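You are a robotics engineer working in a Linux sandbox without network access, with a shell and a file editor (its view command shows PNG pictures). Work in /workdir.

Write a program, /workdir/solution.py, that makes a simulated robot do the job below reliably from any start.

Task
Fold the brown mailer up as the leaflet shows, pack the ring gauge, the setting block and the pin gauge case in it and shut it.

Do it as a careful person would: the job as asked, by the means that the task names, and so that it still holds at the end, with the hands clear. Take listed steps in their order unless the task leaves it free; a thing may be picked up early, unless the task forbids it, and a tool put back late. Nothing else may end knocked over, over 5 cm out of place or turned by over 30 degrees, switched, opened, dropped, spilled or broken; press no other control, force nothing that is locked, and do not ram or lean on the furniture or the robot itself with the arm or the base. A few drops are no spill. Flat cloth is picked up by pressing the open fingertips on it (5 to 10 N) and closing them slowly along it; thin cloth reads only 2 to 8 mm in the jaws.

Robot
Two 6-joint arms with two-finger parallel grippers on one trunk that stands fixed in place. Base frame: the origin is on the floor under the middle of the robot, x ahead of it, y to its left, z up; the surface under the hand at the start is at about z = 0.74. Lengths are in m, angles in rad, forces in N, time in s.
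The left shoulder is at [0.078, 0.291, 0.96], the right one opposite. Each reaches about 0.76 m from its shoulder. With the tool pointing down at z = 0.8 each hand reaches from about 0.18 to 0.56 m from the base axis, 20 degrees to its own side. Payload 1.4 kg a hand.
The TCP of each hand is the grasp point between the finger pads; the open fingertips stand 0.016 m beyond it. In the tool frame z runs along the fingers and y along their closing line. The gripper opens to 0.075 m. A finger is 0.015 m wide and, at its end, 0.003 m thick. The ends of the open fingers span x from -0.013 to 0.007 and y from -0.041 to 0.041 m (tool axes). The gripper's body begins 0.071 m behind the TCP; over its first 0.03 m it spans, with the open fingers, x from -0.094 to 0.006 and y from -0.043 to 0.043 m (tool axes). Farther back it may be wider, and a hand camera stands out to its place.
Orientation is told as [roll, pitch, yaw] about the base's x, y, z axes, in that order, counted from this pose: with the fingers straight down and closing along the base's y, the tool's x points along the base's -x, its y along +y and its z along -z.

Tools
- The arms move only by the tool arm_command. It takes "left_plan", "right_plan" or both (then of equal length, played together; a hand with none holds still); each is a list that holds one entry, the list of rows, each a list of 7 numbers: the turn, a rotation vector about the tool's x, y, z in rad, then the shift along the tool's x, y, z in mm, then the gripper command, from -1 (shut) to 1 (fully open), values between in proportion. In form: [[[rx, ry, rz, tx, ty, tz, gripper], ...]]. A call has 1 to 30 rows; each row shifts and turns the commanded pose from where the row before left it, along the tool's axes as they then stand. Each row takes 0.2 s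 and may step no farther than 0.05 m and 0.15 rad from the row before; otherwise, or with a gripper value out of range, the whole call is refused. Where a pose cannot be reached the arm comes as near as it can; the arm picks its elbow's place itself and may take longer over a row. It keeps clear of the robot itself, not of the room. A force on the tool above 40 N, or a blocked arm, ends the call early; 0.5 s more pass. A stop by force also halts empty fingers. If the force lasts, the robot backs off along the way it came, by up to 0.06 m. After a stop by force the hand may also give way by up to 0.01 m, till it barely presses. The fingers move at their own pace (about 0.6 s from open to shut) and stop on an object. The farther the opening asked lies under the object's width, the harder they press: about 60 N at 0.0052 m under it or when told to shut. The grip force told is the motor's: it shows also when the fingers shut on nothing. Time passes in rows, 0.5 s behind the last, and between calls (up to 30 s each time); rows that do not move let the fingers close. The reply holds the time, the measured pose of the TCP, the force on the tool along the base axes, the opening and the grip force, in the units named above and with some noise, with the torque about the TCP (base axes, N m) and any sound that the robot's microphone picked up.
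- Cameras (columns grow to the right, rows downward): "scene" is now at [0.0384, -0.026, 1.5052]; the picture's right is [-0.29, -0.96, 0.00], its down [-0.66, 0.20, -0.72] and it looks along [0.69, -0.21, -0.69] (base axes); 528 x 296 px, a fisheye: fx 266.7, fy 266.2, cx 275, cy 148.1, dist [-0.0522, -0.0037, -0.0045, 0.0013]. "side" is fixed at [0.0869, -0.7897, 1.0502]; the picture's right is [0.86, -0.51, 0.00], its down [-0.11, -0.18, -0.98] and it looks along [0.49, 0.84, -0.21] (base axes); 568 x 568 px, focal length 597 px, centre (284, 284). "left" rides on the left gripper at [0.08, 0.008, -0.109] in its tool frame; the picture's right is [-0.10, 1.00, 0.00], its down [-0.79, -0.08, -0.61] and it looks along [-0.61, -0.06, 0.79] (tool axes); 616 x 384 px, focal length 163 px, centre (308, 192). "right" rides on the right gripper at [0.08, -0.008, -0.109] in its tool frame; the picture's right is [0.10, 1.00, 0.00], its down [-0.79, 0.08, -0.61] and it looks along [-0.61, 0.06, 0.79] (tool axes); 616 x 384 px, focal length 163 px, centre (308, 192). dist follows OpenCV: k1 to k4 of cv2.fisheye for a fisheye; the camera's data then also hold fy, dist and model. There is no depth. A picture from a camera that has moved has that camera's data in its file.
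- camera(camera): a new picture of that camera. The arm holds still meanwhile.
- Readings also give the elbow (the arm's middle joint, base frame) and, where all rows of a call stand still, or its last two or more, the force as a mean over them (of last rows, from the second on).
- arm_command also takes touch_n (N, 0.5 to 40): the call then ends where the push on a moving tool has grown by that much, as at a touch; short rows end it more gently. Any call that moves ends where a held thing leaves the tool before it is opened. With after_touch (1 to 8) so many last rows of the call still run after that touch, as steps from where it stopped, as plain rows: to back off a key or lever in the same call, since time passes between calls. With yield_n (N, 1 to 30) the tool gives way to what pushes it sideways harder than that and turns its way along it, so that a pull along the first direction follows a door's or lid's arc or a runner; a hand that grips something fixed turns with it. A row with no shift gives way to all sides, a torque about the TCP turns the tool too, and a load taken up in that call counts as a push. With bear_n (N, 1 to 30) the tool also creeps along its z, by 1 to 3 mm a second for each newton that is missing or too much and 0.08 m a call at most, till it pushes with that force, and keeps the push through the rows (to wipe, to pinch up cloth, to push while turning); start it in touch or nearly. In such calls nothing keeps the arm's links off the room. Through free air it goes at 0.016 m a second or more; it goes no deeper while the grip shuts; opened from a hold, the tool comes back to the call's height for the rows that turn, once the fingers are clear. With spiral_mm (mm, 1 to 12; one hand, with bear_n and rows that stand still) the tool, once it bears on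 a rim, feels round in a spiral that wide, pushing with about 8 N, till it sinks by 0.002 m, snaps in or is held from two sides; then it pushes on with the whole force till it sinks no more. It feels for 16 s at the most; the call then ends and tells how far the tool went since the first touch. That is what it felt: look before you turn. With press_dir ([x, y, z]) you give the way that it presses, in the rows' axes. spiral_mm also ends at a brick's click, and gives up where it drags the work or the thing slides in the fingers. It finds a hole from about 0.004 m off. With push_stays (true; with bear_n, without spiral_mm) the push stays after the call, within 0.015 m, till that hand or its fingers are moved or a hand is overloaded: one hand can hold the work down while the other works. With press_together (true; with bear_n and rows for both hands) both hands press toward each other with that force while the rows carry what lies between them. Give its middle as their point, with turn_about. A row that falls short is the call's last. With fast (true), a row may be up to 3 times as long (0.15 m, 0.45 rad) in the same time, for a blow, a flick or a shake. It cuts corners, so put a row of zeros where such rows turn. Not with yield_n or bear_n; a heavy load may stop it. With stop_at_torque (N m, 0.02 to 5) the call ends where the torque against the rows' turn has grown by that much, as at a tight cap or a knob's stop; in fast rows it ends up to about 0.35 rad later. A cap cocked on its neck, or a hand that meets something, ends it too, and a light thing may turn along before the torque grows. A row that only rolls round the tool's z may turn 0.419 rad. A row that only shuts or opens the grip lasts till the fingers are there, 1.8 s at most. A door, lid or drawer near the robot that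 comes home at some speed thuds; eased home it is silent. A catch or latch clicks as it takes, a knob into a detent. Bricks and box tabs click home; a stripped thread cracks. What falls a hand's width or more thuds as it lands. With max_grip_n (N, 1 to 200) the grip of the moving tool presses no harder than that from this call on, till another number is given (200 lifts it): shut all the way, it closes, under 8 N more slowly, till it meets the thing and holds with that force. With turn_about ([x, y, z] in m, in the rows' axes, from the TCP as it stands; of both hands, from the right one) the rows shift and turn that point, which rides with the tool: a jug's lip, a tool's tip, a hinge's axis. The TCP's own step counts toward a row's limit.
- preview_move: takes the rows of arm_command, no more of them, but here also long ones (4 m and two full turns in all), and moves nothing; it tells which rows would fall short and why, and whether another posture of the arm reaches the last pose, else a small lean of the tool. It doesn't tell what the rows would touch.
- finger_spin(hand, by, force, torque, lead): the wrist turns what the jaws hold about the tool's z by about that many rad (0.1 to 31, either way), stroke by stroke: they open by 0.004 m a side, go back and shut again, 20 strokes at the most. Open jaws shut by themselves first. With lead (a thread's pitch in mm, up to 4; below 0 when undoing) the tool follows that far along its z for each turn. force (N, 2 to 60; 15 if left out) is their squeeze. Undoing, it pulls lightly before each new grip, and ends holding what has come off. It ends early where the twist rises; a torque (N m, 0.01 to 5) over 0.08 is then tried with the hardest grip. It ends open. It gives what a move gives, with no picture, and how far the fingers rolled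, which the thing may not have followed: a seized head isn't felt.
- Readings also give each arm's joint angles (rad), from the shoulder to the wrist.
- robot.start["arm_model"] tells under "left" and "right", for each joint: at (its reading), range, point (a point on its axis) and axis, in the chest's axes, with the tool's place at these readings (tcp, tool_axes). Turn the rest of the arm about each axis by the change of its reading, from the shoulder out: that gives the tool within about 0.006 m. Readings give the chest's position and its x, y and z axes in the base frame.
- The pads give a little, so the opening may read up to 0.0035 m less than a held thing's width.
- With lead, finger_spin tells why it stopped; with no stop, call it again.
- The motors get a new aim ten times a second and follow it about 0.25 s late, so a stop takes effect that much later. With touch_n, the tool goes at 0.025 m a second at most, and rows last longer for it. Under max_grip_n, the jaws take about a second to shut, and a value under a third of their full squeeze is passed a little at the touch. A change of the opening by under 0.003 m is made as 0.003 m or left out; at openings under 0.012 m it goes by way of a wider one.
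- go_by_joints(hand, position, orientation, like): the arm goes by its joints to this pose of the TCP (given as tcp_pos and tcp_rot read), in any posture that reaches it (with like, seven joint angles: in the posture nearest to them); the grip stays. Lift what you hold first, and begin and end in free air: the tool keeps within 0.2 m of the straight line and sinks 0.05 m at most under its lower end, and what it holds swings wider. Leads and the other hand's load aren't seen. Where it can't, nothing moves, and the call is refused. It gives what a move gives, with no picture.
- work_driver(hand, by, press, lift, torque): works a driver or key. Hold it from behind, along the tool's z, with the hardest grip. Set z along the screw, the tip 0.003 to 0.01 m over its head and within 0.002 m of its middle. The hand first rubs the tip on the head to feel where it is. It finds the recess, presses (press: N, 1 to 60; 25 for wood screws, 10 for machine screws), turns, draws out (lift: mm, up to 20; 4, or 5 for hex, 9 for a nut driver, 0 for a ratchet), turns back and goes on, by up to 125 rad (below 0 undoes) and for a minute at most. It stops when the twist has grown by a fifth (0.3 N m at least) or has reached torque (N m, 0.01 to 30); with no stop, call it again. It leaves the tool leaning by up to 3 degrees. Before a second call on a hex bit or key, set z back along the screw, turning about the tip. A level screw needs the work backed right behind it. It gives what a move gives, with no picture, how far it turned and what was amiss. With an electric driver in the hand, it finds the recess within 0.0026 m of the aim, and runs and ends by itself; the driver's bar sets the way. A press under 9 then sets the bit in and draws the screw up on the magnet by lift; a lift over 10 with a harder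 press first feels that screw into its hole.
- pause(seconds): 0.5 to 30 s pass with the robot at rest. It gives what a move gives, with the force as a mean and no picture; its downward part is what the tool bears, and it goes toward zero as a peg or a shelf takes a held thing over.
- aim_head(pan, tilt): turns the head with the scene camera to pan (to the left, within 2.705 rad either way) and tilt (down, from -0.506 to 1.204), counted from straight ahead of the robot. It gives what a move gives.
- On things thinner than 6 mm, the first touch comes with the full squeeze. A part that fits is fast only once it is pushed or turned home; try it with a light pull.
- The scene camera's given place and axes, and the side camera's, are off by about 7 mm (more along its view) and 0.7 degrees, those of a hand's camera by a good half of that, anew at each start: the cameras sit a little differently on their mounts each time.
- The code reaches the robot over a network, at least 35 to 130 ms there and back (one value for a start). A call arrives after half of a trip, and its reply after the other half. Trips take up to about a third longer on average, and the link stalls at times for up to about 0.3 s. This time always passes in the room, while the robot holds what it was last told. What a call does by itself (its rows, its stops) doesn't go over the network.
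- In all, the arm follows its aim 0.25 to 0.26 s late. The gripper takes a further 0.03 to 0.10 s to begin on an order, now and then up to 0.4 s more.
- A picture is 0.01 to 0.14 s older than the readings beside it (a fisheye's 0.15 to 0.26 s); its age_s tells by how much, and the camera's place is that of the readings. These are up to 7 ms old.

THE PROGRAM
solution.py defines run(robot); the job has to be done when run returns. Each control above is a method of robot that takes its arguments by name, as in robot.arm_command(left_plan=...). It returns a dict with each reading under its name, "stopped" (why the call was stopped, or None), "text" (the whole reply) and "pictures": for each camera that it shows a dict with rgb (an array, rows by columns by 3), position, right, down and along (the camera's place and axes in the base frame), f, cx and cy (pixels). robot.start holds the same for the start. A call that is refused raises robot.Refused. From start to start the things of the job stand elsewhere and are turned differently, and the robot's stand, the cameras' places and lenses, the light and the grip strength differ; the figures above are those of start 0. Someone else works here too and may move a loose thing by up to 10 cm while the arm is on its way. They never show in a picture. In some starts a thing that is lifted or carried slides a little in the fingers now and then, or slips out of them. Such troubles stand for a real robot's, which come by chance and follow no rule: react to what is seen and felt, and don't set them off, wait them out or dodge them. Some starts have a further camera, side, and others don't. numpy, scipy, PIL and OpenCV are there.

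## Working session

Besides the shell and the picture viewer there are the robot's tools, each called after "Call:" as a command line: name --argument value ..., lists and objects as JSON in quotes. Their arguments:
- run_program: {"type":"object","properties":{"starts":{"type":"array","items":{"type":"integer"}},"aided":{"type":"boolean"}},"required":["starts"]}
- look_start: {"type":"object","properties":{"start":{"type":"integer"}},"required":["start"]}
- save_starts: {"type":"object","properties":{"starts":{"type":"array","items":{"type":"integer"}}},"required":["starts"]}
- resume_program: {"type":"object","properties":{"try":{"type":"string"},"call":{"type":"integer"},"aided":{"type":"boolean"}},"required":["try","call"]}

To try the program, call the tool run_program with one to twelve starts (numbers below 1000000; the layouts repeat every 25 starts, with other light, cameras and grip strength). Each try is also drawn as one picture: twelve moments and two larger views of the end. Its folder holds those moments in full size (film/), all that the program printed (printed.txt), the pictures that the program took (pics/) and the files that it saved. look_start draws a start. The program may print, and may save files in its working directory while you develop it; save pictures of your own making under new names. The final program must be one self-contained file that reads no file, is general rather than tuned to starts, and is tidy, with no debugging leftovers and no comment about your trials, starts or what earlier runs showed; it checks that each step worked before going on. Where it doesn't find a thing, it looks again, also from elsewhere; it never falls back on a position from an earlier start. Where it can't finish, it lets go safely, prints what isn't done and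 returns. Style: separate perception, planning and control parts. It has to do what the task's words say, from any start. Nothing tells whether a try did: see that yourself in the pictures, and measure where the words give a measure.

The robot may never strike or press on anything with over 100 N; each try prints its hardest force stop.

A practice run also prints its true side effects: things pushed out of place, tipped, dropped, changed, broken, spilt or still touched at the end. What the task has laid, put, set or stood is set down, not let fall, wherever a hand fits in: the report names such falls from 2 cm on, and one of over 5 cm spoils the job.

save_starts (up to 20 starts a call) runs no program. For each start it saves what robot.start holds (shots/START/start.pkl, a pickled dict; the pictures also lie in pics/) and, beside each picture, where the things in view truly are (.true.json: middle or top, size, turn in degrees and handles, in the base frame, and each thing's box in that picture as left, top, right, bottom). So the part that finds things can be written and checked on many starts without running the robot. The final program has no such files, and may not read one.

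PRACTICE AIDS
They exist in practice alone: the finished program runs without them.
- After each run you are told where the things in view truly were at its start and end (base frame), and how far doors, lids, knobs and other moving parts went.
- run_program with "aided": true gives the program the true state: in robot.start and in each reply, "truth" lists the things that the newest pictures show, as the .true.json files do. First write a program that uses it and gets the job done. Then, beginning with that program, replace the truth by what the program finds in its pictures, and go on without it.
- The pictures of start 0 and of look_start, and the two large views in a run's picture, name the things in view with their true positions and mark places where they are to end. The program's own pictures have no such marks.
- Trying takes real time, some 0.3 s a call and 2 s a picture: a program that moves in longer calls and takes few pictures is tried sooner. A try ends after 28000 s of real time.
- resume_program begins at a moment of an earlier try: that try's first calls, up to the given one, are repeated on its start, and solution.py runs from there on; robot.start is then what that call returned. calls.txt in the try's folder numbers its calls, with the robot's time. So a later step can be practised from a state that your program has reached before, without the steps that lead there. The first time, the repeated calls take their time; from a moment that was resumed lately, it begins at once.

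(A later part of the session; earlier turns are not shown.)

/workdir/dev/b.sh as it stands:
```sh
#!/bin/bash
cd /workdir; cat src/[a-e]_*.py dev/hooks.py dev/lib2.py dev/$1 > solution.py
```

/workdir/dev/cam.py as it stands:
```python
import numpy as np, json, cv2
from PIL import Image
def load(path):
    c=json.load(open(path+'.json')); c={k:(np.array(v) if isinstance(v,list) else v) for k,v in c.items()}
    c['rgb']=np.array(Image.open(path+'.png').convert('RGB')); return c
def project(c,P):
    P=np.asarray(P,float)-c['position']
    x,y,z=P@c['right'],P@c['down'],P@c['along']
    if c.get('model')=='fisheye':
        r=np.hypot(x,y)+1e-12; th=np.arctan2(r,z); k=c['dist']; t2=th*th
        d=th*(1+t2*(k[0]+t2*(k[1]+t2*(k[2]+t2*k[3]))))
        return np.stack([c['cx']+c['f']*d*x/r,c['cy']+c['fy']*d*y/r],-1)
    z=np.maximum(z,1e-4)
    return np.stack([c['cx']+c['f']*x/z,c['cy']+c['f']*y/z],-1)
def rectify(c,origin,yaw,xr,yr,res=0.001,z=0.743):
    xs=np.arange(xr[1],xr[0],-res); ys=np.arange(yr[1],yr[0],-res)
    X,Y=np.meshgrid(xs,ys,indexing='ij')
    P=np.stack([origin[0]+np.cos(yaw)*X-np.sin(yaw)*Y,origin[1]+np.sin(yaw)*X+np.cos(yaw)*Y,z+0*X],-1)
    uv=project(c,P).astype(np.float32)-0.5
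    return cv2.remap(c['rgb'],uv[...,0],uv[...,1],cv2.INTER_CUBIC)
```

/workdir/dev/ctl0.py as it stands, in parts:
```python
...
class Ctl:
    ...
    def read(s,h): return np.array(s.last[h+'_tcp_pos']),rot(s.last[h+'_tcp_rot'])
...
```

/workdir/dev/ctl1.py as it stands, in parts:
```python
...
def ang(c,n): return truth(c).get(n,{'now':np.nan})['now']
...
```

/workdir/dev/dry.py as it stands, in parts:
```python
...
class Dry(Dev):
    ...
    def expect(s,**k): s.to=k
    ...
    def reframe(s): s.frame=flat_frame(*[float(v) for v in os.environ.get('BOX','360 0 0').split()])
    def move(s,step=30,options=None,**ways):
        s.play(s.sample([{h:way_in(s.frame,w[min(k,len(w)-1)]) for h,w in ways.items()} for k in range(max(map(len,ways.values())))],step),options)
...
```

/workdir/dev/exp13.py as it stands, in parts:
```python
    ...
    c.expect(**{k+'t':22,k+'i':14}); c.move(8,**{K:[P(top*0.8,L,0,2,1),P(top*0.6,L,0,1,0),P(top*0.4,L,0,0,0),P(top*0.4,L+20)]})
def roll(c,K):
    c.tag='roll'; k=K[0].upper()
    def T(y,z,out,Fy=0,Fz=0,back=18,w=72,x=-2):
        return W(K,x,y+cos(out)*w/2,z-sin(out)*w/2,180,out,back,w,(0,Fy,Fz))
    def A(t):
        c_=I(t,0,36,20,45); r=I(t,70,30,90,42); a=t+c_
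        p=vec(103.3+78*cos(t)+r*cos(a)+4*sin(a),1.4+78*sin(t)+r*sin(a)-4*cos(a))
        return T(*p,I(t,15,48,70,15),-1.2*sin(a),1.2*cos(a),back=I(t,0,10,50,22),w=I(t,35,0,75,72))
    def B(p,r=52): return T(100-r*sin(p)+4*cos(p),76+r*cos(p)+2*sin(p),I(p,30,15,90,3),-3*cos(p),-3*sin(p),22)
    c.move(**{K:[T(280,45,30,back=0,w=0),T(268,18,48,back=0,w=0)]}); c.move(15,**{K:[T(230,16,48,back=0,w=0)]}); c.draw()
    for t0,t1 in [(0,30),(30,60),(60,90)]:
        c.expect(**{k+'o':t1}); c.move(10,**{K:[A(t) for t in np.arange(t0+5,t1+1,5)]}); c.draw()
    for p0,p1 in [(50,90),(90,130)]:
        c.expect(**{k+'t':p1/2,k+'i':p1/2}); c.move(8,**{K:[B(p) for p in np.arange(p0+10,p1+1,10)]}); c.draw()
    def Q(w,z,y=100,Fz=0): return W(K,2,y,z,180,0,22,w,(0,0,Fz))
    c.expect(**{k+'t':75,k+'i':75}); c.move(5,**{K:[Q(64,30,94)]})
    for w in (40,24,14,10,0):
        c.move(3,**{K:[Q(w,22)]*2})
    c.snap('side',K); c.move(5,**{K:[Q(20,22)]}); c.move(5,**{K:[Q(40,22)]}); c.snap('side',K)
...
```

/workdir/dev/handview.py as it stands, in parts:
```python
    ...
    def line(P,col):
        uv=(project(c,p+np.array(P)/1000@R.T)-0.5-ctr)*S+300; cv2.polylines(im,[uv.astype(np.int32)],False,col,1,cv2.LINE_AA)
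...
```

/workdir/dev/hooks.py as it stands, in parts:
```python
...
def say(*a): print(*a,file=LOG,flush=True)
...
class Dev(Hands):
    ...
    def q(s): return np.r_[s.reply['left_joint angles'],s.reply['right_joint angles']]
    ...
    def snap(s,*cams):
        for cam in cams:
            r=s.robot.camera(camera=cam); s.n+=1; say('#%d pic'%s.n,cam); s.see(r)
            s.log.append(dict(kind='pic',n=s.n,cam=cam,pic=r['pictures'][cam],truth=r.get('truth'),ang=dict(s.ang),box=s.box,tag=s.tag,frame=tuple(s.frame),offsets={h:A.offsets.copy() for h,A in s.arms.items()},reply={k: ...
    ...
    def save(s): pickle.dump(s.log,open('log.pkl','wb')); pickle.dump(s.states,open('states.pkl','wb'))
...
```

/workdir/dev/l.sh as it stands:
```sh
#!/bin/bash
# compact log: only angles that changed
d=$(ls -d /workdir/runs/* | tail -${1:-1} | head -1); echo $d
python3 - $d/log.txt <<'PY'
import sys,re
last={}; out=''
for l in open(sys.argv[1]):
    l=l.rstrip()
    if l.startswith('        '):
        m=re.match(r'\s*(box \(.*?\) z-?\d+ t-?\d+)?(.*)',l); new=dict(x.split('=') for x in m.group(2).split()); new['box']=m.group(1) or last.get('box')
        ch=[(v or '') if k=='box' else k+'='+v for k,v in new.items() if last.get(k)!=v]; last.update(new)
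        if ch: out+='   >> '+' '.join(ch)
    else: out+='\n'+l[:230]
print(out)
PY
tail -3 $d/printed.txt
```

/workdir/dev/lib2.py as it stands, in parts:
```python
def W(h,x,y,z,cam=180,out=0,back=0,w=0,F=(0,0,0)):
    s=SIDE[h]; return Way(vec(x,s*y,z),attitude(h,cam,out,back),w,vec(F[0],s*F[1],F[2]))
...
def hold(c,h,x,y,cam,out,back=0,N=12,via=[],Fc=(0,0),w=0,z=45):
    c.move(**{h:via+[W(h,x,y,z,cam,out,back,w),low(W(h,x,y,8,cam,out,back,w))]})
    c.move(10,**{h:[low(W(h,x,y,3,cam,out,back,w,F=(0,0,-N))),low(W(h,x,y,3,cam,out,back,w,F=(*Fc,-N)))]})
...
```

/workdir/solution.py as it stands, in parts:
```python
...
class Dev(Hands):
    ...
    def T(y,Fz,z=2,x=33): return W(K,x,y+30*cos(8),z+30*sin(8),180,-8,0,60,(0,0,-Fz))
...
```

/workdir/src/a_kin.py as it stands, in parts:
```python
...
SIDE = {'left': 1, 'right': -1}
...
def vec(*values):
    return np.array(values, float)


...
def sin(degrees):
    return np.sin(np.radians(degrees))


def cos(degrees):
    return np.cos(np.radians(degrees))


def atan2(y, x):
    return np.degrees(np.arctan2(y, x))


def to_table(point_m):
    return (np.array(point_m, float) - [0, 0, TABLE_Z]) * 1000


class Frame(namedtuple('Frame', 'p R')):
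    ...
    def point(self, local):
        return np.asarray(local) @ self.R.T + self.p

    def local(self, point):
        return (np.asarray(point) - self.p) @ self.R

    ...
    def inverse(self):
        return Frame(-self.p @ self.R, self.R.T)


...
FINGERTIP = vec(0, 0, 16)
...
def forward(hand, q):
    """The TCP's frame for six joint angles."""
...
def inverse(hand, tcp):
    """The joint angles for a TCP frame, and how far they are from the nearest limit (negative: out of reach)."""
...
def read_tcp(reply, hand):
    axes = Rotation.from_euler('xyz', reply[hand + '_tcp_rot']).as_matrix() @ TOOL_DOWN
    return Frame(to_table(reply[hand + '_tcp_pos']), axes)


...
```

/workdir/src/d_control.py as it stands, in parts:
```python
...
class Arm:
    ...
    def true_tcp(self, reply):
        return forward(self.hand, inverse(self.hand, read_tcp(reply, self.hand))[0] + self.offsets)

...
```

View /tmp/a.png

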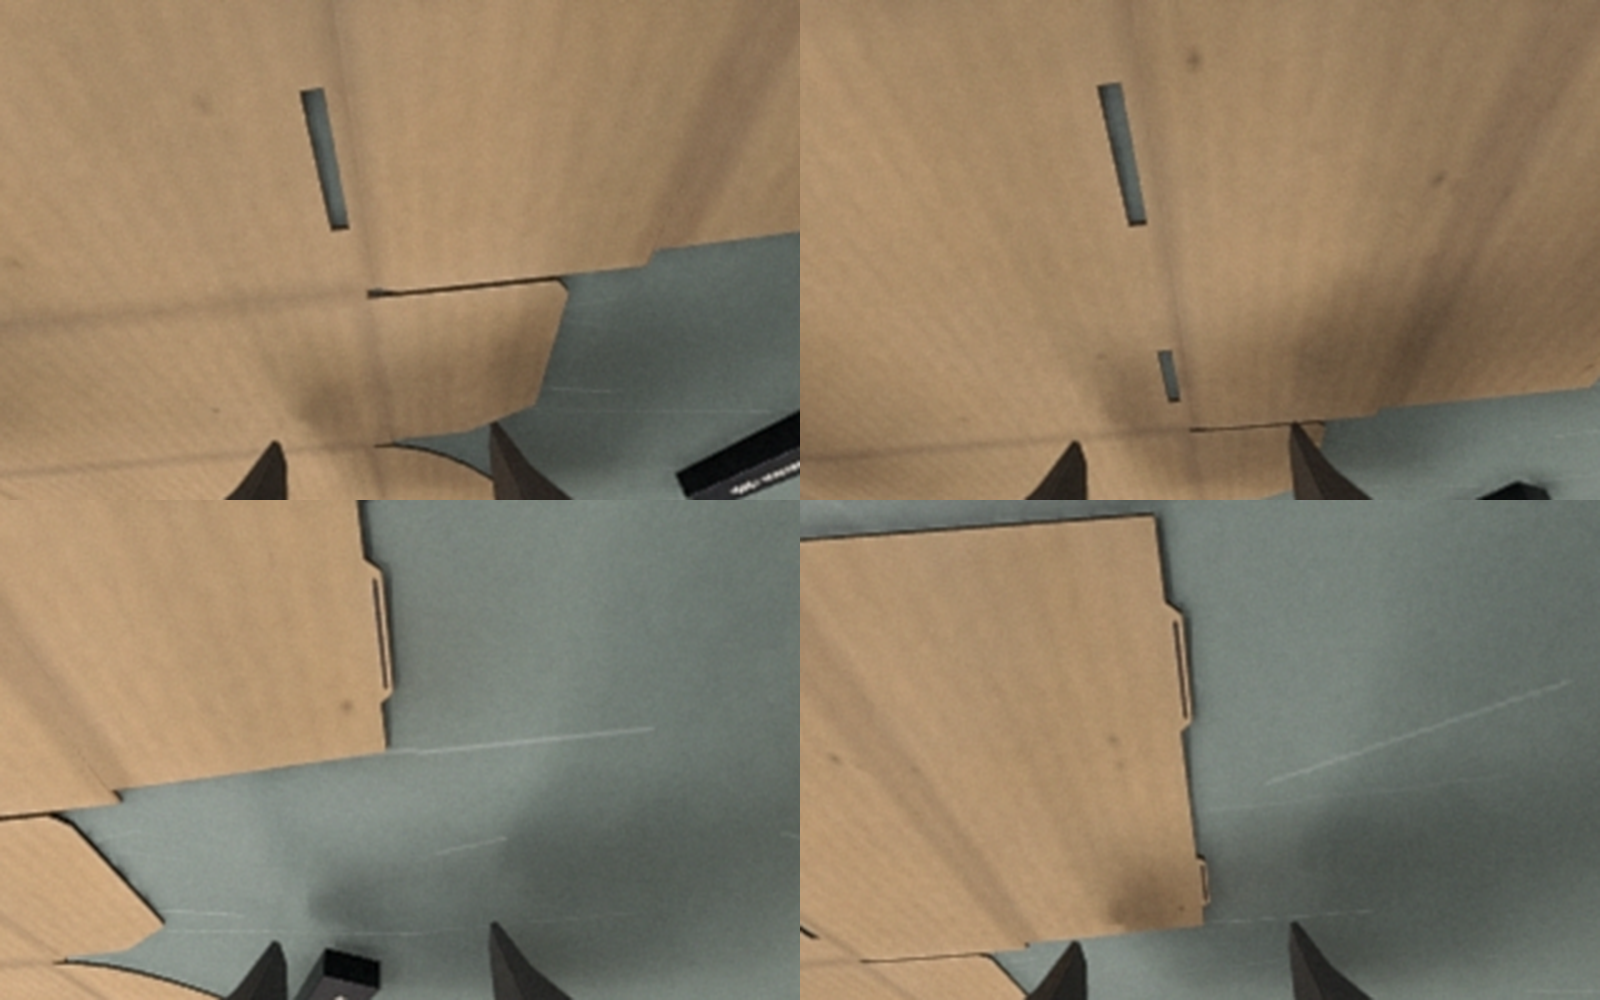

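```bash
cd /workdir/dev; python3 - <<'E'
import pickle,numpy as np,cv2
from cam import *
from PIL import Image,ImageDraw
exec(open('/workdir/src/a_kin.py').read())
L=pickle.load(open('/workdir/runs/063_start2/log.pkl','rb'))
ims=[]
for e,(x0,x1,y0,y1) in zip(L,[(15,70,88,112),(-55,0,88,112),(15,70,242,266),(-55,0,242,266)]):
    p=e['pic']; r=e['reply']; t=read_tcp(r,'left'); tt=forward('left',inverse('left',t)[0]+e['offsets']['left'])
    D=tt.R@t.R.T; c=dict(p); pos=tt.p+D@(to_table(p['position'])-t.p); c['position']=pos/1000+[0,0,.74]
    for k in ('right','down','along'): c[k]=D@np.array(p[k])
    b=e['box']; im=rectify(c,(b[0]/1000,b[1]/1000),np.radians(b[2]),(x0/1000,x1/1000),(y0/1000,y1/1000),res=0.00007,z=0.7428)
    im=Image.fromarray(im); d=ImageDraw.Draw(im)
    for y in range(y0,y1,2): d.line([((y1-y)/0.07,0),((y1-y)/0.07,8)],fill=(255,255,0)); 
    for y in range(y0,y1,4): d.text(((y1-y)/0.07-8,10),str(y),fill=(255,255,0))
    for x in range(x0,x1,5): d.line([(0,(x1-x)/0.07),(8,(x1-x)/0.07)],fill=(255,255,0)); d.text((10,(x1-x)/0.07-5),str(x),fill=(255,255,0))
    ims.append(np.array(im)[:780,:340])
Image.fromarray(np.hstack(ims)).save('/tmp/a.png')
E
```

```text
(no output)
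```

View /tmp/a.png

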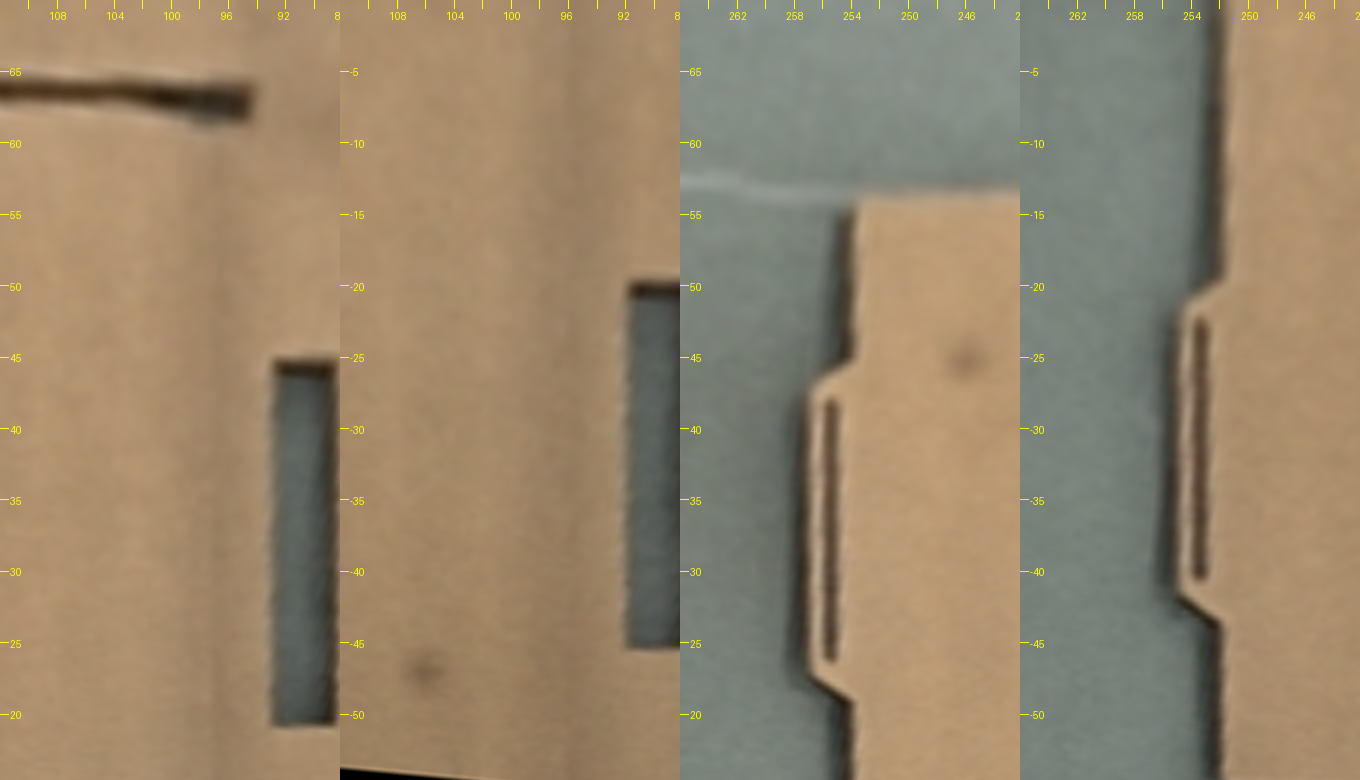

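```bash
cd /workdir/dev; cat > exp19.py <<'E'
def experiment(c):
    c.reframe(); K,H='left','right'; c.tag='look'
    hold(c,H,0,140,160,20,10,N=16)
    def U(y,Fz,z=2,x=33,Fy=0): return W(K,x,y+30*cos(8),z+30*sin(8),180,-8,0,60,(0,Fy,-Fz))
    for x in (33,0):
        c.move(left=[U(80,0,40,x),U(80,0,10,x)]); c.move(4,left=[U(80,3,2,x)]*2); out=[]
        for y in np.arange(82,126,2.):
            c.quiet=True; c.move(3,left=[U(y,3,2,x,1)]); c.quiet=False; p=c.frame.local(c.arms[K].true_tcp(c.reply).point([0,30,16])); q=c.frame.local(c.arms[K].true_tcp(c.reply).point([0,-30,16])); p=p if p[1]<q[1] else q
            out.append('%.1f/%.1f'%(p[1],p[2]))
        say('x',x,' '.join(out[:11])); say(' '.join(out[11:]))
        c.move(left=[U(110,0,30,x)])
E
./b.sh exp19.py; BOX="375 5 -4" python3 dry.py | grep -v "^x" | head
```

```text
446.3/250.9 446.3/250.9 446.3/250.9 446.3/250.9 446.3/250.9 446.3/250.9 446.3/250.9 446.3/250.9 446.3/250.9 446.3/250.9 446.3/250.9
446.3/250.9 446.3/250.9 446.3/250.9 446.3/250.9 446.3/250.9 446.3/250.9 446.3/250.9 446.3/250.9 446.3/250.9 446.3/250.9 446.3/250.9
```

Call:
resume_program --try "020_start2" --call 5 --aided true

```text
start 2: the program ran to its end; ended at 57 s after 52 calls; force stops 0; side effects: mailer right side is still touched; picture: runs/064_start2/film.png
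truly, at the start (base frame, m): brown mailer middle [0.389, 0.031, 0.741], turned -88.0 degrees; ring gauge middle [0.727, 0.368, 0.748], turned -105.0 degrees; brown mailer inside top [0.393, 0.031, 0.743], turned -88.0 degrees; setting block middle [0.535, 0.274, 0.748], turned 149.0 degrees; pin gauge case middle [0.511, -0.377, 0.748], turned -105.0 degrees; brown mailer right front ear middle [0.297, -0.1, 0.741], turned to -0.0 degrees (shut 90.0, open 0.0); brown mailer front wall middle [0.292, 0.027, 0.741], turned to 0.0 degrees (shut 90.0, open 0.0); brown mailer right outer wall middle [0.394, -0.109, 0.741], turned to -0.0 degrees (shut 90.0, open 0.0); brown mailer right wall top middle [0.396, -0.149, 0.741], turned to 0.0 degrees (shut 90.0, open 0.0); brown mailer right inner wall middle [0.397, -0.188, 0.741], turned to 0.0 degrees (shut 90.0, open 0.0); brown mailer right back ear middle [0.491, -0.093, 0.741], turned to 0.0 degrees (shut 90.0, open 0.0); brown mailer left front ear middle [0.288, 0.155, 0.741], turned to -0.0 degrees (shut 90.0, open 0.0); brown mailer back wall middle [0.488, 0.034, 0.741], turned to -0.0 degrees (shut 90.0, open 0.0); brown mailer left inner wall middle [0.382, 0.25, 0.741], turned to 0.0 degrees (shut 90.0, open 0.0); brown mailer left outer wall middle [0.385, 0.171, 0.741], turned to 0.0 degrees (shut 90.0, open 0.0); brown mailer left wall top middle [0.383, 0.211, 0.741], turned to 0.0 degrees (shut 90.0, open 0.0)
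truly, at the end (base frame, m): brown mailer middle [0.368, 0.004, 0.741], turned -90.0 degrees; ring gauge middle [0.727, 0.368, 0.748], turned -105.0 degrees; brown mailer inside top [0.372, 0.004, 0.743], turned -90.0 degrees; setting block middle [0.535, 0.274, 0.748], turned 149.0 degrees; pin gauge case middle [0.511, -0.377, 0.748], turned -105.0 degrees; brown mailer right outer wall middle [0.368, -0.136, 0.741], turned to -0.0 degrees (shut 90.0, open 0.0); brown mailer right wall top middle [0.368, -0.176, 0.741], turned to 0.6 degrees (shut 90.0, open 0.0); brown mailer left outer wall middle [0.368, 0.144, 0.742], turned to -0.0 degrees (shut 90.0, open 0.0); brown mailer left wall top middle [0.368, 0.184, 0.742], turned to 0.3 degrees (shut 90.0, open 0.0); brown mailer right inner wall middle [0.368, -0.215, 0.742], turned to -0.0 degrees (shut 90.0, open 0.0); brown mailer right front ear middle [0.272, -0.123, 0.742], turned to 0.8 degrees (shut 90.0, open 0.0); brown mailer left inner wall middle [0.368, 0.223, 0.742], turned to 0.2 degrees (shut 90.0, open 0.0); brown mailer left back ear middle [0.465, 0.132, 0.742], turned to 0.0 degrees (shut 90.0, open 0.0); brown mailer left front ear middle [0.272, 0.132, 0.742], turned to 0.0 degrees (shut 90.0, open 0.0); brown mailer right back ear middle [0.465, -0.123, 0.742], turned to 0.8 degrees (shut 90.0, open 0.0); brown mailer front wall middle [0.271, 0.004, 0.741], turned to 0.0 degrees (shut 90.0, open 0.0)
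truly, parts that move: brown mailer right front ear turns from 90 (shut) to 0 (open) degrees: -0 at the start, -0 to 0.9 on the way, 0.8 at the end; brown mailer front wall turns from 90 (shut) to 0 (open) degrees: 0 at the start, 0 to 0 on the way, 0 at the end; brown mailer right outer wall turns from 90 (shut) to 0 (open) degrees: -0 at the start, -0 to 0.1 on the way, -0 at the end; brown mailer right wall top turns from 90 (shut) to 0 (open) degrees: 0 at the start, 0 to 0.6 on the way, 0.6 at the end; brown mailer right inner wall turns from 90 (shut) to 0 (open) degrees: 0 at the start, 0 to 0 on the way, -0 at the end; brown mailer right back ear turns from 90 (shut) to 0 (open) degrees: 0 at the start, 0 to 0.9 on the way, 0.8 at the end; brown mailer left front ear turns from 90 (shut) to 0 (open) degrees: -0 at the start, -0 to -0 on the way, 0 at the end; brown mailer back wall turns from 90 (shut) to 0 (open) degrees: -0 at the start, -0 to -0 on the way, -0 at the end
```

```bash
cd /workdir/dev; ./l.sh
```

```text
/workdir/runs/064_start2
   >> box (368 4 0) z0 t0
restored /workdir/runs/020_start2/states.pkl 5
#6 13s look | r (0 -140 11) err(-2 -1 -2) F(0 0 1) w0.0
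#7 15s look | r (0 -140 6) err(-7 -6 -4) F(-1 0 19) w0.0
#8 16s look | l (33 110 14) err(-1 0 -2) F(1 -1 1) w60.0
#9 18s look | l (33 110 6) err(-3 1 0) F(0 1 6) w59.8
x 33 83.7/2.5 83.8/2.7 84.4/2.7 84.4/3.2 84.7/2.9 84.8/2.8 85.7/3.1 86.7/3.2 88.2/3.0 90.0/2.9 92.1/3.0
94.1/3.1 95.7/3.0 96.7/2.8 100.5/3.0 102.9/0.4 103.3/0.6 103.4/0.4 103.5/0.3 103.7/0.1 104.2/0.2 104.3/0.1
#32 36s look | l (33 140 34) err(-1 -4 -1) F(-3 1 -1) w60.0   >> Rfe=1 Rbe=1 box (368 4 0) z1 t0
#33 37s look | l (0 110 14) err(-2 -2 -1) F(0 0 1) w60.0
#34 38s look | l (0 110 6) err(-4 -2 0) F(1 0 6) w59.8   >> box (368 4 0) z0 t0
x 0 81.1/2.6 81.3/2.7 81.7/3.1 81.7/3.2 82.4/3.3 83.0/3.4 85.4/3.0 86.7/3.3 87.8/3.4 89.6/3.4 90.8/3.2
93.3/2.9 94.7/3.1 97.2/3.1 99.8/3.1 101.5/3.0 104.0/2.9 106.4/3.1 107.1/3.0 108.9/3.1 110.7/3.0 113.4/3.3
#57 57s look | l (0 140 34) err(-1 -4 1) F(0 1 -2) w60.0
```

```bash
cd /workdir/dev; cat >> lib2.py <<'E'
def lean(c,K):
    R=c.frame.R.T@c.arms[K].true_tcp(c.reply).R; k=K[0].upper(); o,t,i=[c.ang.get(k+n,0) for n in 'oti']
    e=vec(103.3,1.4)+73*vec(cos(o),sin(o))+6.8*vec(cos(o+t),sin(o+t))+74*vec(cos(o+t+i),sin(o+t+i))
    say('      lean %.1f out %.1f grip %.1f tab %.1f %.2f'%(atan2(R[0,2],-R[2,2]),atan2(-R[1,2]*SIDE[K],-R[2,2]),c.reply[K+'_grip_force'],*e))
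E
cat > exp18.py <<'E'
def experiment(c):
    c.reframe(); c.guard=25; K,H='left','right'; c.tag='press'
    def Q(w,z,x=26,y=112,Fz=0,b=40,out=-4,Fy=0): return W(K,x,y,z,180,out,b,w,(0,Fy,-Fz))
    if os.environ.get('DRY'): c.ang.update(F=90,B=88,Lw=2,Lid=-18,Rbe=90,Rfe=90,Lbe=90,Lfe=90,Lo=90,Lt=55,Li=123); c.move(left=[Q(10,22,2,b=22)],right=[W(H,3,98,10,180,0,28)]); say('----')
    c.move(4,left=[Q(44,26,8,108,b=26)]); c.move(4,left=[Q(44,28)]); c.arms[K].contact=vec(6,0,-71); lean(c,K)
    for z,F in ((17,0),(16,8),(15,15)):
        c.move(3,left=[Q(44,z,Fz=F)]*2); lean(c,K)
    c.move(3,dict(max_grip_n=6),left=[Q(0,15,Fz=15)]*8); lean(c,K)
    for z,F in ((15,20),(15,24),(15,28),(15,31),(15,34)):
        c.move(3,left=[Q(0,z,Fz=F)]*2); lean(c,K)
    c.snap('side',K)
    c.move(5,left=[Q(40,15,Fz=30)]*3); lean(c,K); c.move(4,left=[Q(40,30)]); c.move(5,left=[Q(60,30,y=100)]); lean(c,K); c.snap('side',K)
E
./b.sh exp18.py
```

```text
(no output)
```

Call:
resume_program --try "055_start2" --call 165 --aided true

```text
start 2: the program ran to its end; ended at 435 s after 12 calls; force stops 1, the hardest at 40 N; side effects: mailer right front ear is still touched; mailer right back ear is still touched; mailer left roll is still touched; picture: runs/065_start2/film.png
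truly, at the start (base frame, m): brown mailer middle [0.389, 0.031, 0.741], turned -88.0 degrees; ring gauge middle [0.727, 0.368, 0.748], turned -105.0 degrees; brown mailer inside top [0.393, 0.031, 0.743], turned -88.0 degrees; setting block middle [0.535, 0.274, 0.748], turned 149.0 degrees; pin gauge case middle [0.511, -0.377, 0.748], turned -105.0 degrees; brown mailer right front ear middle [0.297, -0.1, 0.741], turned to -0.0 degrees (shut 90.0, open 0.0); brown mailer front wall middle [0.292, 0.027, 0.741], turned to 0.0 degrees (shut 90.0, open 0.0); brown mailer right outer wall middle [0.394, -0.109, 0.741], turned to -0.0 degrees (shut 90.0, open 0.0); brown mailer right wall top middle [0.396, -0.149, 0.741], turned to 0.0 degrees (shut 90.0, open 0.0); brown mailer right inner wall middle [0.397, -0.188, 0.741], turned to 0.0 degrees (shut 90.0, open 0.0); brown mailer right back ear middle [0.491, -0.093, 0.741], turned to 0.0 degrees (shut 90.0, open 0.0); brown mailer left front ear middle [0.288, 0.155, 0.741], turned to -0.0 degrees (shut 90.0, open 0.0); brown mailer back wall middle [0.488, 0.034, 0.741], turned to -0.0 degrees (shut 90.0, open 0.0); brown mailer left inner wall middle [0.382, 0.25, 0.741], turned to 0.0 degrees (shut 90.0, open 0.0); brown mailer left outer wall middle [0.385, 0.171, 0.741], turned to 0.0 degrees (shut 90.0, open 0.0); brown mailer left wall top middle [0.383, 0.211, 0.741], turned to 0.0 degrees (shut 90.0, open 0.0)
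truly, at the end (base frame, m): brown mailer middle [0.376, 0.004, 0.742], turned -93.0 degrees; ring gauge middle [0.727, 0.368, 0.748], turned -105.0 degrees; brown mailer inside top [0.38, 0.004, 0.744], turned -93.0 degrees; setting block middle [0.535, 0.274, 0.748], turned 149.0 degrees; pin gauge case middle [0.511, -0.377, 0.748], turned -105.0 degrees; brown mailer left outer wall middle [0.382, 0.108, 0.779], turned to 90.0 degrees (shut 90.0, open 0.0); brown mailer left inner wall middle [0.382, 0.1, 0.779], turned to 86.3 degrees (shut 90.0, open 0.0); brown mailer right front ear middle [0.337, -0.092, 0.776], turned to 92.1 degrees (shut 90.0, open 0.0); brown mailer left wall top middle [0.382, 0.104, 0.815], turned to 93.1 degrees (shut 90.0, open 0.0); brown mailer right outer wall middle [0.368, -0.135, 0.742], turned to 0.2 degrees (shut 90.0, open 0.0); brown mailer right back ear middle [0.406, -0.096, 0.779], turned to 92.5 degrees (shut 90.0, open 0.0); brown mailer left front ear middle [0.349, 0.106, 0.777], turned to 90.0 degrees (shut 90.0, open 0.0); brown mailer right wall top middle [0.366, -0.175, 0.742], turned to 0.8 degrees (shut 90.0, open 0.0); brown mailer front wall middle [0.315, 0.008, 0.778], turned to 91.1 degrees (shut 90.0, open 0.0); brown mailer back wall middle [0.44, 0.001, 0.779], turned to 86.9 degrees (shut 90.0, open 0.0); brown mailer left lid wing middle [0.468, 0.119, 0.872], turned to 2.4 degrees (shut 90.0, open 0.0)
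truly, parts that move: brown mailer right front ear turns from 90 (shut) to 0 (open) degrees: -0 at the start, -0 to 92.1 on the way, 92.1 at the end; brown mailer front wall turns from 90 (shut) to 0 (open) degrees: 0 at the start, 0 to 91.3 on the way, 91.1 at the end; brown mailer right outer wall turns from 90 (shut) to 0 (open) degrees: -0 at the start, -0 to 0.3 on the way, 0.2 at the end; brown mailer right wall top turns from 90 (shut) to 0 (open) degrees: 0 at the start, 0 to 0.8 on the way, 0.8 at the end; brown mailer right inner wall turns from 90 (shut) to 0 (open) degrees: 0 at the start, 0 to 0.3 on the way, 0.3 at the end; brown mailer right back ear turns from 90 (shut) to 0 (open) degrees: 0 at the start, 0 to 92.5 on the way, 92.5 at the end; brown mailer left front ear turns from 90 (shut) to 0 (open) degrees: -0 at the start, -0 to 90.1 on the way, 90 at the end; brown mailer back wall turns from 90 (shut) to 0 (open) degrees: -0 at the start, -0 to 87 on the way, 86.9 at the end
```

```bash
cd /workdir/dev; ./l.sh
```

```text
/workdir/runs/065_start2
   >> F=91 B=87 Lfe=90 Lo=90 Lt=46 Li=126 Rfe=92 Rbe=92 Rt=1 box (374 4 -3) z0 t0
restored /workdir/runs/055_start2/states.pkl 165
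#166 397s press | l (8 108 26) err(2 -6 1) F(2 -2 -1) w44.2   >> Lt=38 Li=127 box (374 4 -3) z1 t0
#167 399s press | l (26 112 28) err(-4 -8 0) F(2 -3 0) w44.2   >> Lt=35 Li=130 Lw=2 box (374 4 -3) z0 t0
      lean 39.1 out -1.1 grip 0.2 tab 79.9 8.42
#168 400s press | l (26 112 17) err(-1 -9 7) F(-4 0 10) w44.2
      lean 40.3 out -1.1 grip 1.2 tab 79.7 8.50
#169 402s press | l (26 112 16) err(-1 -9 7) F(-7 1 17) w44.2   >> Lt=39 Li=126
      lean 40.3 out -1.5 grip 1.2 tab 80.0 8.10
#170 403s press | l (26 112 15) err(-2 -9 6) F(-6 0 25) w44.2   >> Lt=44 Li=122
      lean 40.2 out -1.5 grip 0.7 tab 79.8 7.77
#171 431s press | l (26 112 15) err(-1 -4 5) F(-5 3 24) w26.2   >> Lt=70 Li=110
      lean 40.4 out -2.5 grip 8.3 tab 96.9 2.74
#172 432s press | l (26 112 15) err(-3 -3 2) F(-3 2 27) w26.0
      lean 40.0 out -2.6 grip 8.1 tab 97.0 2.71
#173 434s press | l (26 112 15) err(-6 -2 -1) F(-3 2 29) w26.0
      lean 39.4 out -2.7 grip 7.6 tab 97.0 2.69
#174 435s press | l (31 103 22) err(0 0 0) F(0 0 1) w24.5
   !! #174 ['heard: click, click', 'stops so far: 1, the hardest at 40 N', 'stopped in row 3 (left hand): the force on the tool passed its limit at 40 N (the readings are from after the ']   >> Lt=93 Li=86 box (376 5 -3) z1 t0
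TROUBLE a move fell short: stopped in row 3 (left hand): the force on the tool passed its limit at 40 N (the readings are from after the stop); the commanded pose is now the measured one
#175 pic left   >> box (376 4 -3) z1 t0
#176 pic right
#177 pic side
```

```bash
cd /workdir/dev; cat > exp18.py <<'E'
def experiment(c):
    c.reframe(); c.guard=25; K,H='left','right'; c.tag='press'
    def Q(w,z,x=26,y=112,Fz=0,b=40,out=-4,Fy=0): return W(K,x,y,z,180,out,b,w,(0,Fy,-Fz))
    c.arms[K].contact=vec(6,0,-71)
    for F in np.arange(25,36):
        c.move(3,left=[Q(0,15,Fz=F)]*3); lean(c,K)
        if 'click' in c.reply['text']: break
    c.move(4,dict(max_grip_n=200),left=[Q(40,15,Fz=20),Q(40,30)]); c.move(5,left=[Q(60,30,y=100)]); lean(c,K); c.snap('side',K)
E
./b.sh exp18.py
```

```text
(no output)
```

Call:
resume_program --try "065_start2" --call 173 --aided true

```text
start 2: the program ran to its end; ended at 441 s after 6 calls; force stops 0; side effects: mailer right front ear is still touched; mailer right back ear is still touched; picture: runs/066_start2/film.png
truly, at the start (base frame, m): brown mailer middle [0.389, 0.031, 0.741], turned -88.0 degrees; ring gauge middle [0.727, 0.368, 0.748], turned -105.0 degrees; brown mailer inside top [0.393, 0.031, 0.743], turned -88.0 degrees; setting block middle [0.535, 0.274, 0.748], turned 149.0 degrees; pin gauge case middle [0.511, -0.377, 0.748], turned -105.0 degrees; brown mailer right front ear middle [0.297, -0.1, 0.741], turned to -0.0 degrees (shut 90.0, open 0.0); brown mailer front wall middle [0.292, 0.027, 0.741], turned to 0.0 degrees (shut 90.0, open 0.0); brown mailer right outer wall middle [0.394, -0.109, 0.741], turned to -0.0 degrees (shut 90.0, open 0.0); brown mailer right wall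 top middle [0.396, -0.149, 0.741], turned to 0.0 degrees (shut 90.0, open 0.0); brown mailer right inner wall middle [0.397, -0.188, 0.741], turned to 0.0 degrees (shut 90.0, open 0.0); brown mailer right back ear middle [0.491, -0.093, 0.741], turned to 0.0 degrees (shut 90.0, open 0.0); brown mailer left front ear middle [0.288, 0.155, 0.741], turned to -0.0 degrees (shut 90.0, open 0.0); brown mailer back wall middle [0.488, 0.034, 0.741], turned to -0.0 degrees (shut 90.0, open 0.0); brown mailer left inner wall middle [0.382, 0.25, 0.741], turned to 0.0 degrees (shut 90.0, open 0.0); brown mailer left outer wall middle [0.385, 0.171, 0.741], turned to 0.0 degrees (shut 90.0, open 0.0); brown mailer left wall top middle [0.383, 0.211, 0.741], turned to 0.0 degrees (shut 90.0, open 0.0)
truly, at the end (base frame, m): brown mailer middle [0.374, 0.004, 0.741], turned -93.0 degrees; ring gauge middle [0.727, 0.368, 0.748], turned -105.0 degrees; brown mailer inside top [0.378, 0.004, 0.743], turned -93.0 degrees; setting block middle [0.535, 0.274, 0.748], turned 149.0 degrees; pin gauge case middle [0.511, -0.377, 0.748], turned -105.0 degrees; brown mailer left outer wall middle [0.38, 0.107, 0.778], turned to 89.6 degrees (shut 90.0, open 0.0); brown mailer left inner wall middle [0.38, 0.1, 0.778], turned to 87.0 degrees (shut 90.0, open 0.0); brown mailer right front ear middle [0.336, -0.093, 0.776], turned to 92.3 degrees (shut 90.0, open 0.0); brown mailer left wall top middle [0.38, 0.104, 0.814], turned to 92.5 degrees (shut 90.0, open 0.0); brown mailer right outer wall middle [0.367, -0.136, 0.742], turned to 0.2 degrees (shut 90.0, open 0.0); brown mailer right back ear middle [0.405, -0.096, 0.778], turned to 92.7 degrees (shut 90.0, open 0.0); brown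 mailer left front ear middle [0.347, 0.106, 0.776], turned to 89.6 degrees (shut 90.0, open 0.0); brown mailer right wall top middle [0.364, -0.175, 0.742], turned to 0.8 degrees (shut 90.0, open 0.0); brown mailer front wall middle [0.314, 0.007, 0.778], turned to 91.1 degrees (shut 90.0, open 0.0); brown mailer back wall middle [0.438, 0.001, 0.778], turned to 86.9 degrees (shut 90.0, open 0.0); brown mailer left lid wing middle [0.467, 0.119, 0.871], turned to 2.4 degrees (shut 90.0, open 0.0)
truly, parts that move: brown mailer right front ear turns from 90 (shut) to 0 (open) degrees: -0 at the start, -0 to 92.3 on the way, 92.3 at the end; brown mailer front wall turns from 90 (shut) to 0 (open) degrees: 0 at the start, 0 to 91.3 on the way, 91.1 at the end; brown mailer right outer wall turns from 90 (shut) to 0 (open) degrees: -0 at the start, -0 to 0.3 on the way, 0.2 at the end; brown mailer right wall top turns from 90 (shut) to 0 (open) degrees: 0 at the start, 0 to 0.8 on the way, 0.8 at the end; brown mailer right inner wall turns from 90 (shut) to 0 (open) degrees: 0 at the start, 0 to 0.3 on the way, 0.3 at the end; brown mailer right back ear turns from 90 (shut) to 0 (open) degrees: 0 at the start, 0 to 92.7 on the way, 92.7 at the end; brown mailer left front ear turns from 90 (shut) to 0 (open) degrees: -0 at the start, -0 to 90 on the way, 89.6 at the end; brown mailer back wall turns from 90 (shut) to 0 (open) degrees: -0 at the start, -0 to 87 on the way, 86.9 at the end
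```

```bash
cd /workdir/dev; ./l.sh
```

```text
/workdir/runs/066_start2
   >> F=91 B=87 Lfe=90 Lo=90 Lt=70 Li=110 Lw=2 Rfe=92 Rbe=92 Rt=1 box (374 4 -3) z0 t0
restored /workdir/runs/065_start2/states.pkl 173
#174 435s press | l (26 112 15) err(-6 -2 -2) F(-4 2 30) w25.8
      lean 39.4 out -2.8 grip 7.1 tab 96.9 2.69
#175 436s press | l (26 112 15) err(-7 -3 -5) F(-3 4 31) w23.1
   !! #175 ['heard: click, click']   >> Lt=93 Li=87
      lean 39.1 out -2.2 grip 15.7 tab 97.0 -0.05
#176 440s press | l (26 112 30) err(-2 0 1) F(-1 1 -2) w40.5   >> Lt=92 Rbe=93
#177 441s press | l (26 100 30) err(2 2 0) F(-2 2 0) w60.4
      lean 39.9 out -4.3 grip 0.0 tab 95.9 0.16
#178 pic side
#179 pic left
```

```bash
cd /workdir/dev; python3 - <<'E'
s=open('exp13.py').read()
curl=s[:s.index('def roll')]
roll=s[s.index('def roll'):s.index('    def Q(w,z,y=100')]
new=curl+roll+'''    def Q(w,z,x=26,y=108,Fz=0,b=40,out=-4,Fy=0): return W(K,x,y,z,180,out,b,w,(0,Fy,-Fz))
    c.expect(**{k+'t':30,k+'i':120}); c.move(5,**{K:[Q(72,34,8,96,b=28,out=0),Q(72,30,y=96)]}); c.arms[K].contact=vec(6,0,-62); lean(c,K); c.tag='press'
    c.move(3,**{K:[Q(72,22,y=96),Q(72,20,y=96,Fz=20),Q(72,20,y=96,Fz=20)]}); lean(c,K)
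    c.move(3,**{K:[Q(50,20,y=104,Fz=20)]}); lean(c,K)
    c.move(3,dict(max_grip_n=9),**{K:[Q(0,20,Fz=20)]*8}); lean(c,K)
    for F in np.arange(22,37,2):
        c.move(3,**{K:[Q(0,20,Fz=F)]*2}); lean(c,K)
        if 'click' in c.reply['text']: break
    c.move(4,dict(max_grip_n=200),**{K:[Q(40,20,Fz=20),Q(40,30)]}); c.move(5,**{K:[Q(60,30,y=100)]}); lean(c,K)
def grab(c,H):
    def G(z,w,Fz=0): return W(H,5,100,z,180,0,24,w,(0,0,-Fz))
    c.tag='grab'; c.arms[H].contact=FINGERTIP; c.move(8,**{H:[G(30,40),G(26,20)]}); c.move(4,**{H:[G(26,0)]*3+[G(26,0,12)]})
def experiment(c):
    c.reframe(); c.guard=25; K,H='right','left'
    if os.environ.get('DRY'): c.ang.update(F=90,B=86,Lw=2,Lid=-18,Rbe=90,Rfe=90,Lbe=90,Lfe=90,Lo=90,Lt=90,Li=90); c.move(left=[W(H,26,100,30,180,0,40,60)],right=[W(K,3,98,10,180,0,28)]); say('----')
    grab(c,H); c.tag='unlock'; c.move(5,right=[W(K,3,98,12,180,0,28,30)]); c.move(10,right=[W(K,-8,100,40,180,0,28,30),W(K,-20,110,100,180,0,28,30)]); c.move(right=[W(K,-12,200,110,180,8,22,45)])
    curl(c,K); roll(c,K); c.snap('side')
'''
open('exp20.py','w').write(new)
E
./b.sh exp20.py; BOX="374 4 -3" python3 dry.py | grep -v lean | cut -c1-200
```

```text
1  [16]: Rfe r -1@15(4 -2 -53); Rbe r -1@15(-37 -2 -20); Lfe l 6@14(7 -31 -14); Lo l 5@13(5 -39 -12); Lt l 2@14(-13 -30 -12); Li l 2@14(-13 -30 -12)
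----
2 grab [6]: Lo l 5@5(-28 10 -20); Lt l 5@5(-37 -10 -20); Li l 5@5(1 -10 -12)
3 grab [9]: Lfe l -1@2(7 0 -33); Lbe l -1@2(-33 0 -15); Lo l -1@1(-17 3 -23); Lt l -1@2(-37 0 -20); Li l -1@2(7 -4 -29)
4 unlock [3]: Rfe r 2@0(4 -5 -24); Rbe r 2@0(-23 -5 -12)
9 curl [22]: Lfe l -1@0(7 0 -33); Lbe l -1@0(-33 0 -15); Lo l -1@0(-12 3 -18); Lt l -1@0(-37 0 -20); Li l -1@0(7 -4 -29)
10 curl [12]: Lfe l -1@0(7 0 -33); Lbe l -1@0(-33 0 -15); Lo l -1@0(-12 3 -18); Lt l -1@0(-37 0 -20); Li l -1@0(7 -4 -29)
12 roll [3]: Ri r 6@2(5 8 -12)
13 roll [11]: Lfe l -1@0(7 0 -33); Lbe l -1@0(-33 0 -15); Lo l -1@0(-12 3 -18); Lt l -1@0(-37 0 -20); Li l -1@0(7 -4 -29); Ri r -1@3(7 12 -27)
14 roll [6]: Lfe l -1@0(7 0 -33); Lbe l -1@0(-33 0 -15); Lo l -1@0(-12 3 -18); Lt l -1@0(-37 0 -20); Li l -1@0(7 -4 -29); Ri r -1@0(7 12 -27)
15 roll [9]: Lfe l -1@0(7 0 -33); Lbe l -1@0(-33 0 -15); Lo l -1@0(-12 3 -18); Lt l -1@0(-37 0 -20); Li l -1@0(7 -4 -29); Ri r -1@1(6 40 -15)
16 roll [7]: Lfe l -1@0(7 0 -33); Lbe l -1@0(-33 0 -15); Lo l -1@0(-12 3 -18); Lt l -1@0(-37 0 -20); Li l -1@0(7 -4 -29)
17 roll [8]: Lfe l -1@0(7 0 -33); Lbe l -1@0(-33 0 -15); Lo l -1@0(-12 3 -18); Lt l -1@0(-37 0 -20); Li l -1@0(7 -4 -29)
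18 roll [7]: Lfe l -1@0(7 0 -33); Lbe l -1@0(-33 0 -15); Lo l -1@0(-12 3 -18); Lt l -1@0(-37 0 -20); Li l -1@0(7 -4 -29)
19 press [11]: Rt r 2@9(6 -8 -71); Ri r 2@9(6 -8 -71)
20 press [4]: Rt r 1@3(6 0 -71); Ri r -1@3(-2 25 -12)
21 press [16]: Rfe r -1@8(7 6 -22); Rbe r -1@8(-24 5 -18); Ro r -1@7(7 3 -18); Rt r -1@7(-30 3 -37); Ri r -1@3(-8 21 -18)
22 press [2]: Rfe r -1@0(7 6 -22); Rbe r -1@0(-24 5 -18); Ro r -1@0(-8 3 -18); Rt r -1@0(-35 4 -34); Ri r -1@0(4 11 -53)
23 press [2]: Rfe r -1@0(7 6 -22); Rbe r -1@0(-24 5 -18); Ro r -1@0(-8 3 -18); Rt r -1@0(-35 4 -34); Ri r -1@0(4 11 -53)
24 press [2]: Rfe r -1@0(7 6 -22); Rbe r -1@0(-24 5 -18); Ro r -1@0(-8 3 -18); Rt r -1@0(-35 4 -34); Ri r -1@0(4 11 -53)
25 press [2]: Rfe r -1@0(7 6 -22); Rbe r -1@0(-24 5 -18); Ro r -1@0(-8 3 -18); Rt r -1@0(-35 4 -34); Ri r -1@0(4 11 -53)
26 press [2]: Rfe r -1@0(7 6 -22); Rbe r -1@0(-24 5 -18); Ro r -1@0(-8 3 -18); Rt r -1@0(-35 4 -34); Ri r -1@0(4 11 -53)
27 press [2]: Rfe r -1@0(7 6 -22); Rbe r -1@0(-24 5 -18); Ro r -1@0(-8 3 -18); Rt r -1@0(-35 4 -34); Ri r -1@0(4 11 -53)
28 press [2]: Rfe r -1@0(7 6 -22); Rbe r -1@0(-24 5 -18); Ro r -1@0(-8 3 -18); Rt r -1@0(-35 4 -34); Ri r -1@0(4 11 -53)
29 press [2]: Rfe r -1@0(7 6 -22); Rbe r -1@0(-24 5 -18); Ro r -1@0(-8 3 -18); Rt r -1@0(-35 4 -34); Ri r -1@0(4 11 -53)
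30 press [13]: Rfe r -1@0(7 5 -48); Rbe r -1@0(-8 6 -18); Ro r -1@0(1 3 -12); Rt r -1@0(-30 3 -36); Ri r -1@1(0 8 -55)
31 press [2]: Ri r 1@0(7 25 -14)
```

Call:
resume_program --try "066_start2" --call 177 --aided true

```text
start 2: the program ran to its end; ended at 518 s after 29 calls; force stops 0; side effects: mailer right inner is still touched; mailer left side is still touched; mailer left inner is still touched; mailer right roll is still touched; picture: runs/067_start2/film.png
truly, at the start (base frame, m): brown mailer middle [0.389, 0.031, 0.741], turned -88.0 degrees; ring gauge middle [0.727, 0.368, 0.748], turned -105.0 degrees; brown mailer inside top [0.393, 0.031, 0.743], turned -88.0 degrees; setting block middle [0.535, 0.274, 0.748], turned 149.0 degrees; pin gauge case middle [0.511, -0.377, 0.748], turned -105.0 degrees; brown mailer right front ear middle [0.297, -0.1, 0.741], turned to -0.0 degrees (shut 90.0, open 0.0); brown mailer front wall middle [0.292, 0.027, 0.741], turned to 0.0 degrees (shut 90.0, open 0.0); brown mailer right outer wall middle [0.394, -0.109, 0.741], turned to -0.0 degrees (shut 90.0, open 0.0); brown mailer right wall top middle [0.396, -0.149, 0.741], turned to 0.0 degrees (shut 90.0, open 0.0); brown mailer right inner wall middle [0.397, -0.188, 0.741], turned to 0.0 degrees (shut 90.0, open 0.0); brown mailer right back ear middle [0.491, -0.093, 0.741], turned to 0.0 degrees (shut 90.0, open 0.0); brown mailer left front ear middle [0.288, 0.155, 0.741], turned to -0.0 degrees (shut 90.0, open 0.0); brown mailer back wall middle [0.488, 0.034, 0.741], turned to -0.0 degrees (shut 90.0, open 0.0); brown mailer left inner wall middle [0.382, 0.25, 0.741], turned to 0.0 degrees (shut 90.0, open 0.0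); brown mailer left outer wall middle [0.385, 0.171, 0.741], turned to 0.0 degrees (shut 90.0, open 0.0); brown mailer left wall top middle [0.383, 0.211, 0.741], turned to 0.0 degrees (shut 90.0, open 0.0)
truly, at the end (base frame, m): brown mailer middle [0.375, 0.005, 0.741], turned -93.0 degrees; ring gauge middle [0.727, 0.368, 0.748], turned -105.0 degrees; brown mailer inside top [0.379, 0.005, 0.743], turned -93.0 degrees; setting block middle [0.535, 0.274, 0.748], turned 149.0 degrees; pin gauge case middle [0.511, -0.377, 0.748], turned -105.0 degrees; brown mailer left inner wall middle [0.38, 0.102, 0.778], turned to 87.9 degrees (shut 90.0, open 0.0); brown mailer left outer wall middle [0.381, 0.108, 0.778], turned to 89.7 degrees (shut 90.0, open 0.0); brown mailer right outer wall middle [0.37, -0.098, 0.778], turned to 90.3 degrees (shut 90.0, open 0.0); brown mailer right inner wall middle [0.371, -0.081, 0.78], turned to 73.5 degrees (shut 90.0, open 0.0); brown mailer left front ear middle [0.347, 0.107, 0.776], turned to 89.6 degrees (shut 90.0, open 0.0); brown mailer left wall top middle [0.38, 0.105, 0.814], turned to 92.6 degrees (shut 90.0, open 0.0); brown mailer right front ear middle [0.336, -0.093, 0.776], turned to 90.1 degrees (shut 90.0, open 0.0); brown mailer right wall top middle [0.37, -0.094, 0.814], turned to 90.1 degrees (shut 90.0, open 0.0); brown mailer back wall middle [0.438, 0.001, 0.778], turned to 87.6 degrees (shut 90.0, open 0.0); brown mailer front wall middle [0.314, 0.008, 0.778], turned to 90.6 degrees (shut 90.0, open 0.0); brown mailer left lid wing middle [0.465, 0.12, 0.871], turned to 2.3 degrees (shut 90.0, open 0.0)
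truly, parts that move: brown mailer right front ear turns from 90 (shut) to 0 (open) degrees: -0 at the start, -0 to 92.3 on the way, 90.1 at the end; brown mailer front wall turns from 90 (shut) to 0 (open) degrees: 0 at the start, 0 to 91.2 on the way, 90.6 at the end; brown mailer right outer wall turns from 90 (shut) to 0 (open) degrees: -0 at the start, -0.1 to 90.3 on the way, 90.3 at the end; brown mailer right wall top turns from 90 (shut) to 0 (open) degrees: 0 at the start, 0 to 99.5 on the way, 90.1 at the end; brown mailer right inner wall turns from 90 (shut) to 0 (open) degrees: 0 at the start, 0 to 73.5 on the way, 73.5 at the end; brown mailer right back ear turns from 90 (shut) to 0 (open) degrees: 0 at the start, 0 to 92.7 on the way, 90 at the end; brown mailer left front ear turns from 90 (shut) to 0 (open) degrees: -0 at the start, -0 to 90 on the way, 89.6 at the end; brown mailer back wall turns from 90 (shut) to 0 (open) degrees: -0 at the start, -0 to 87.6 on the way, 87.6 at the end
```

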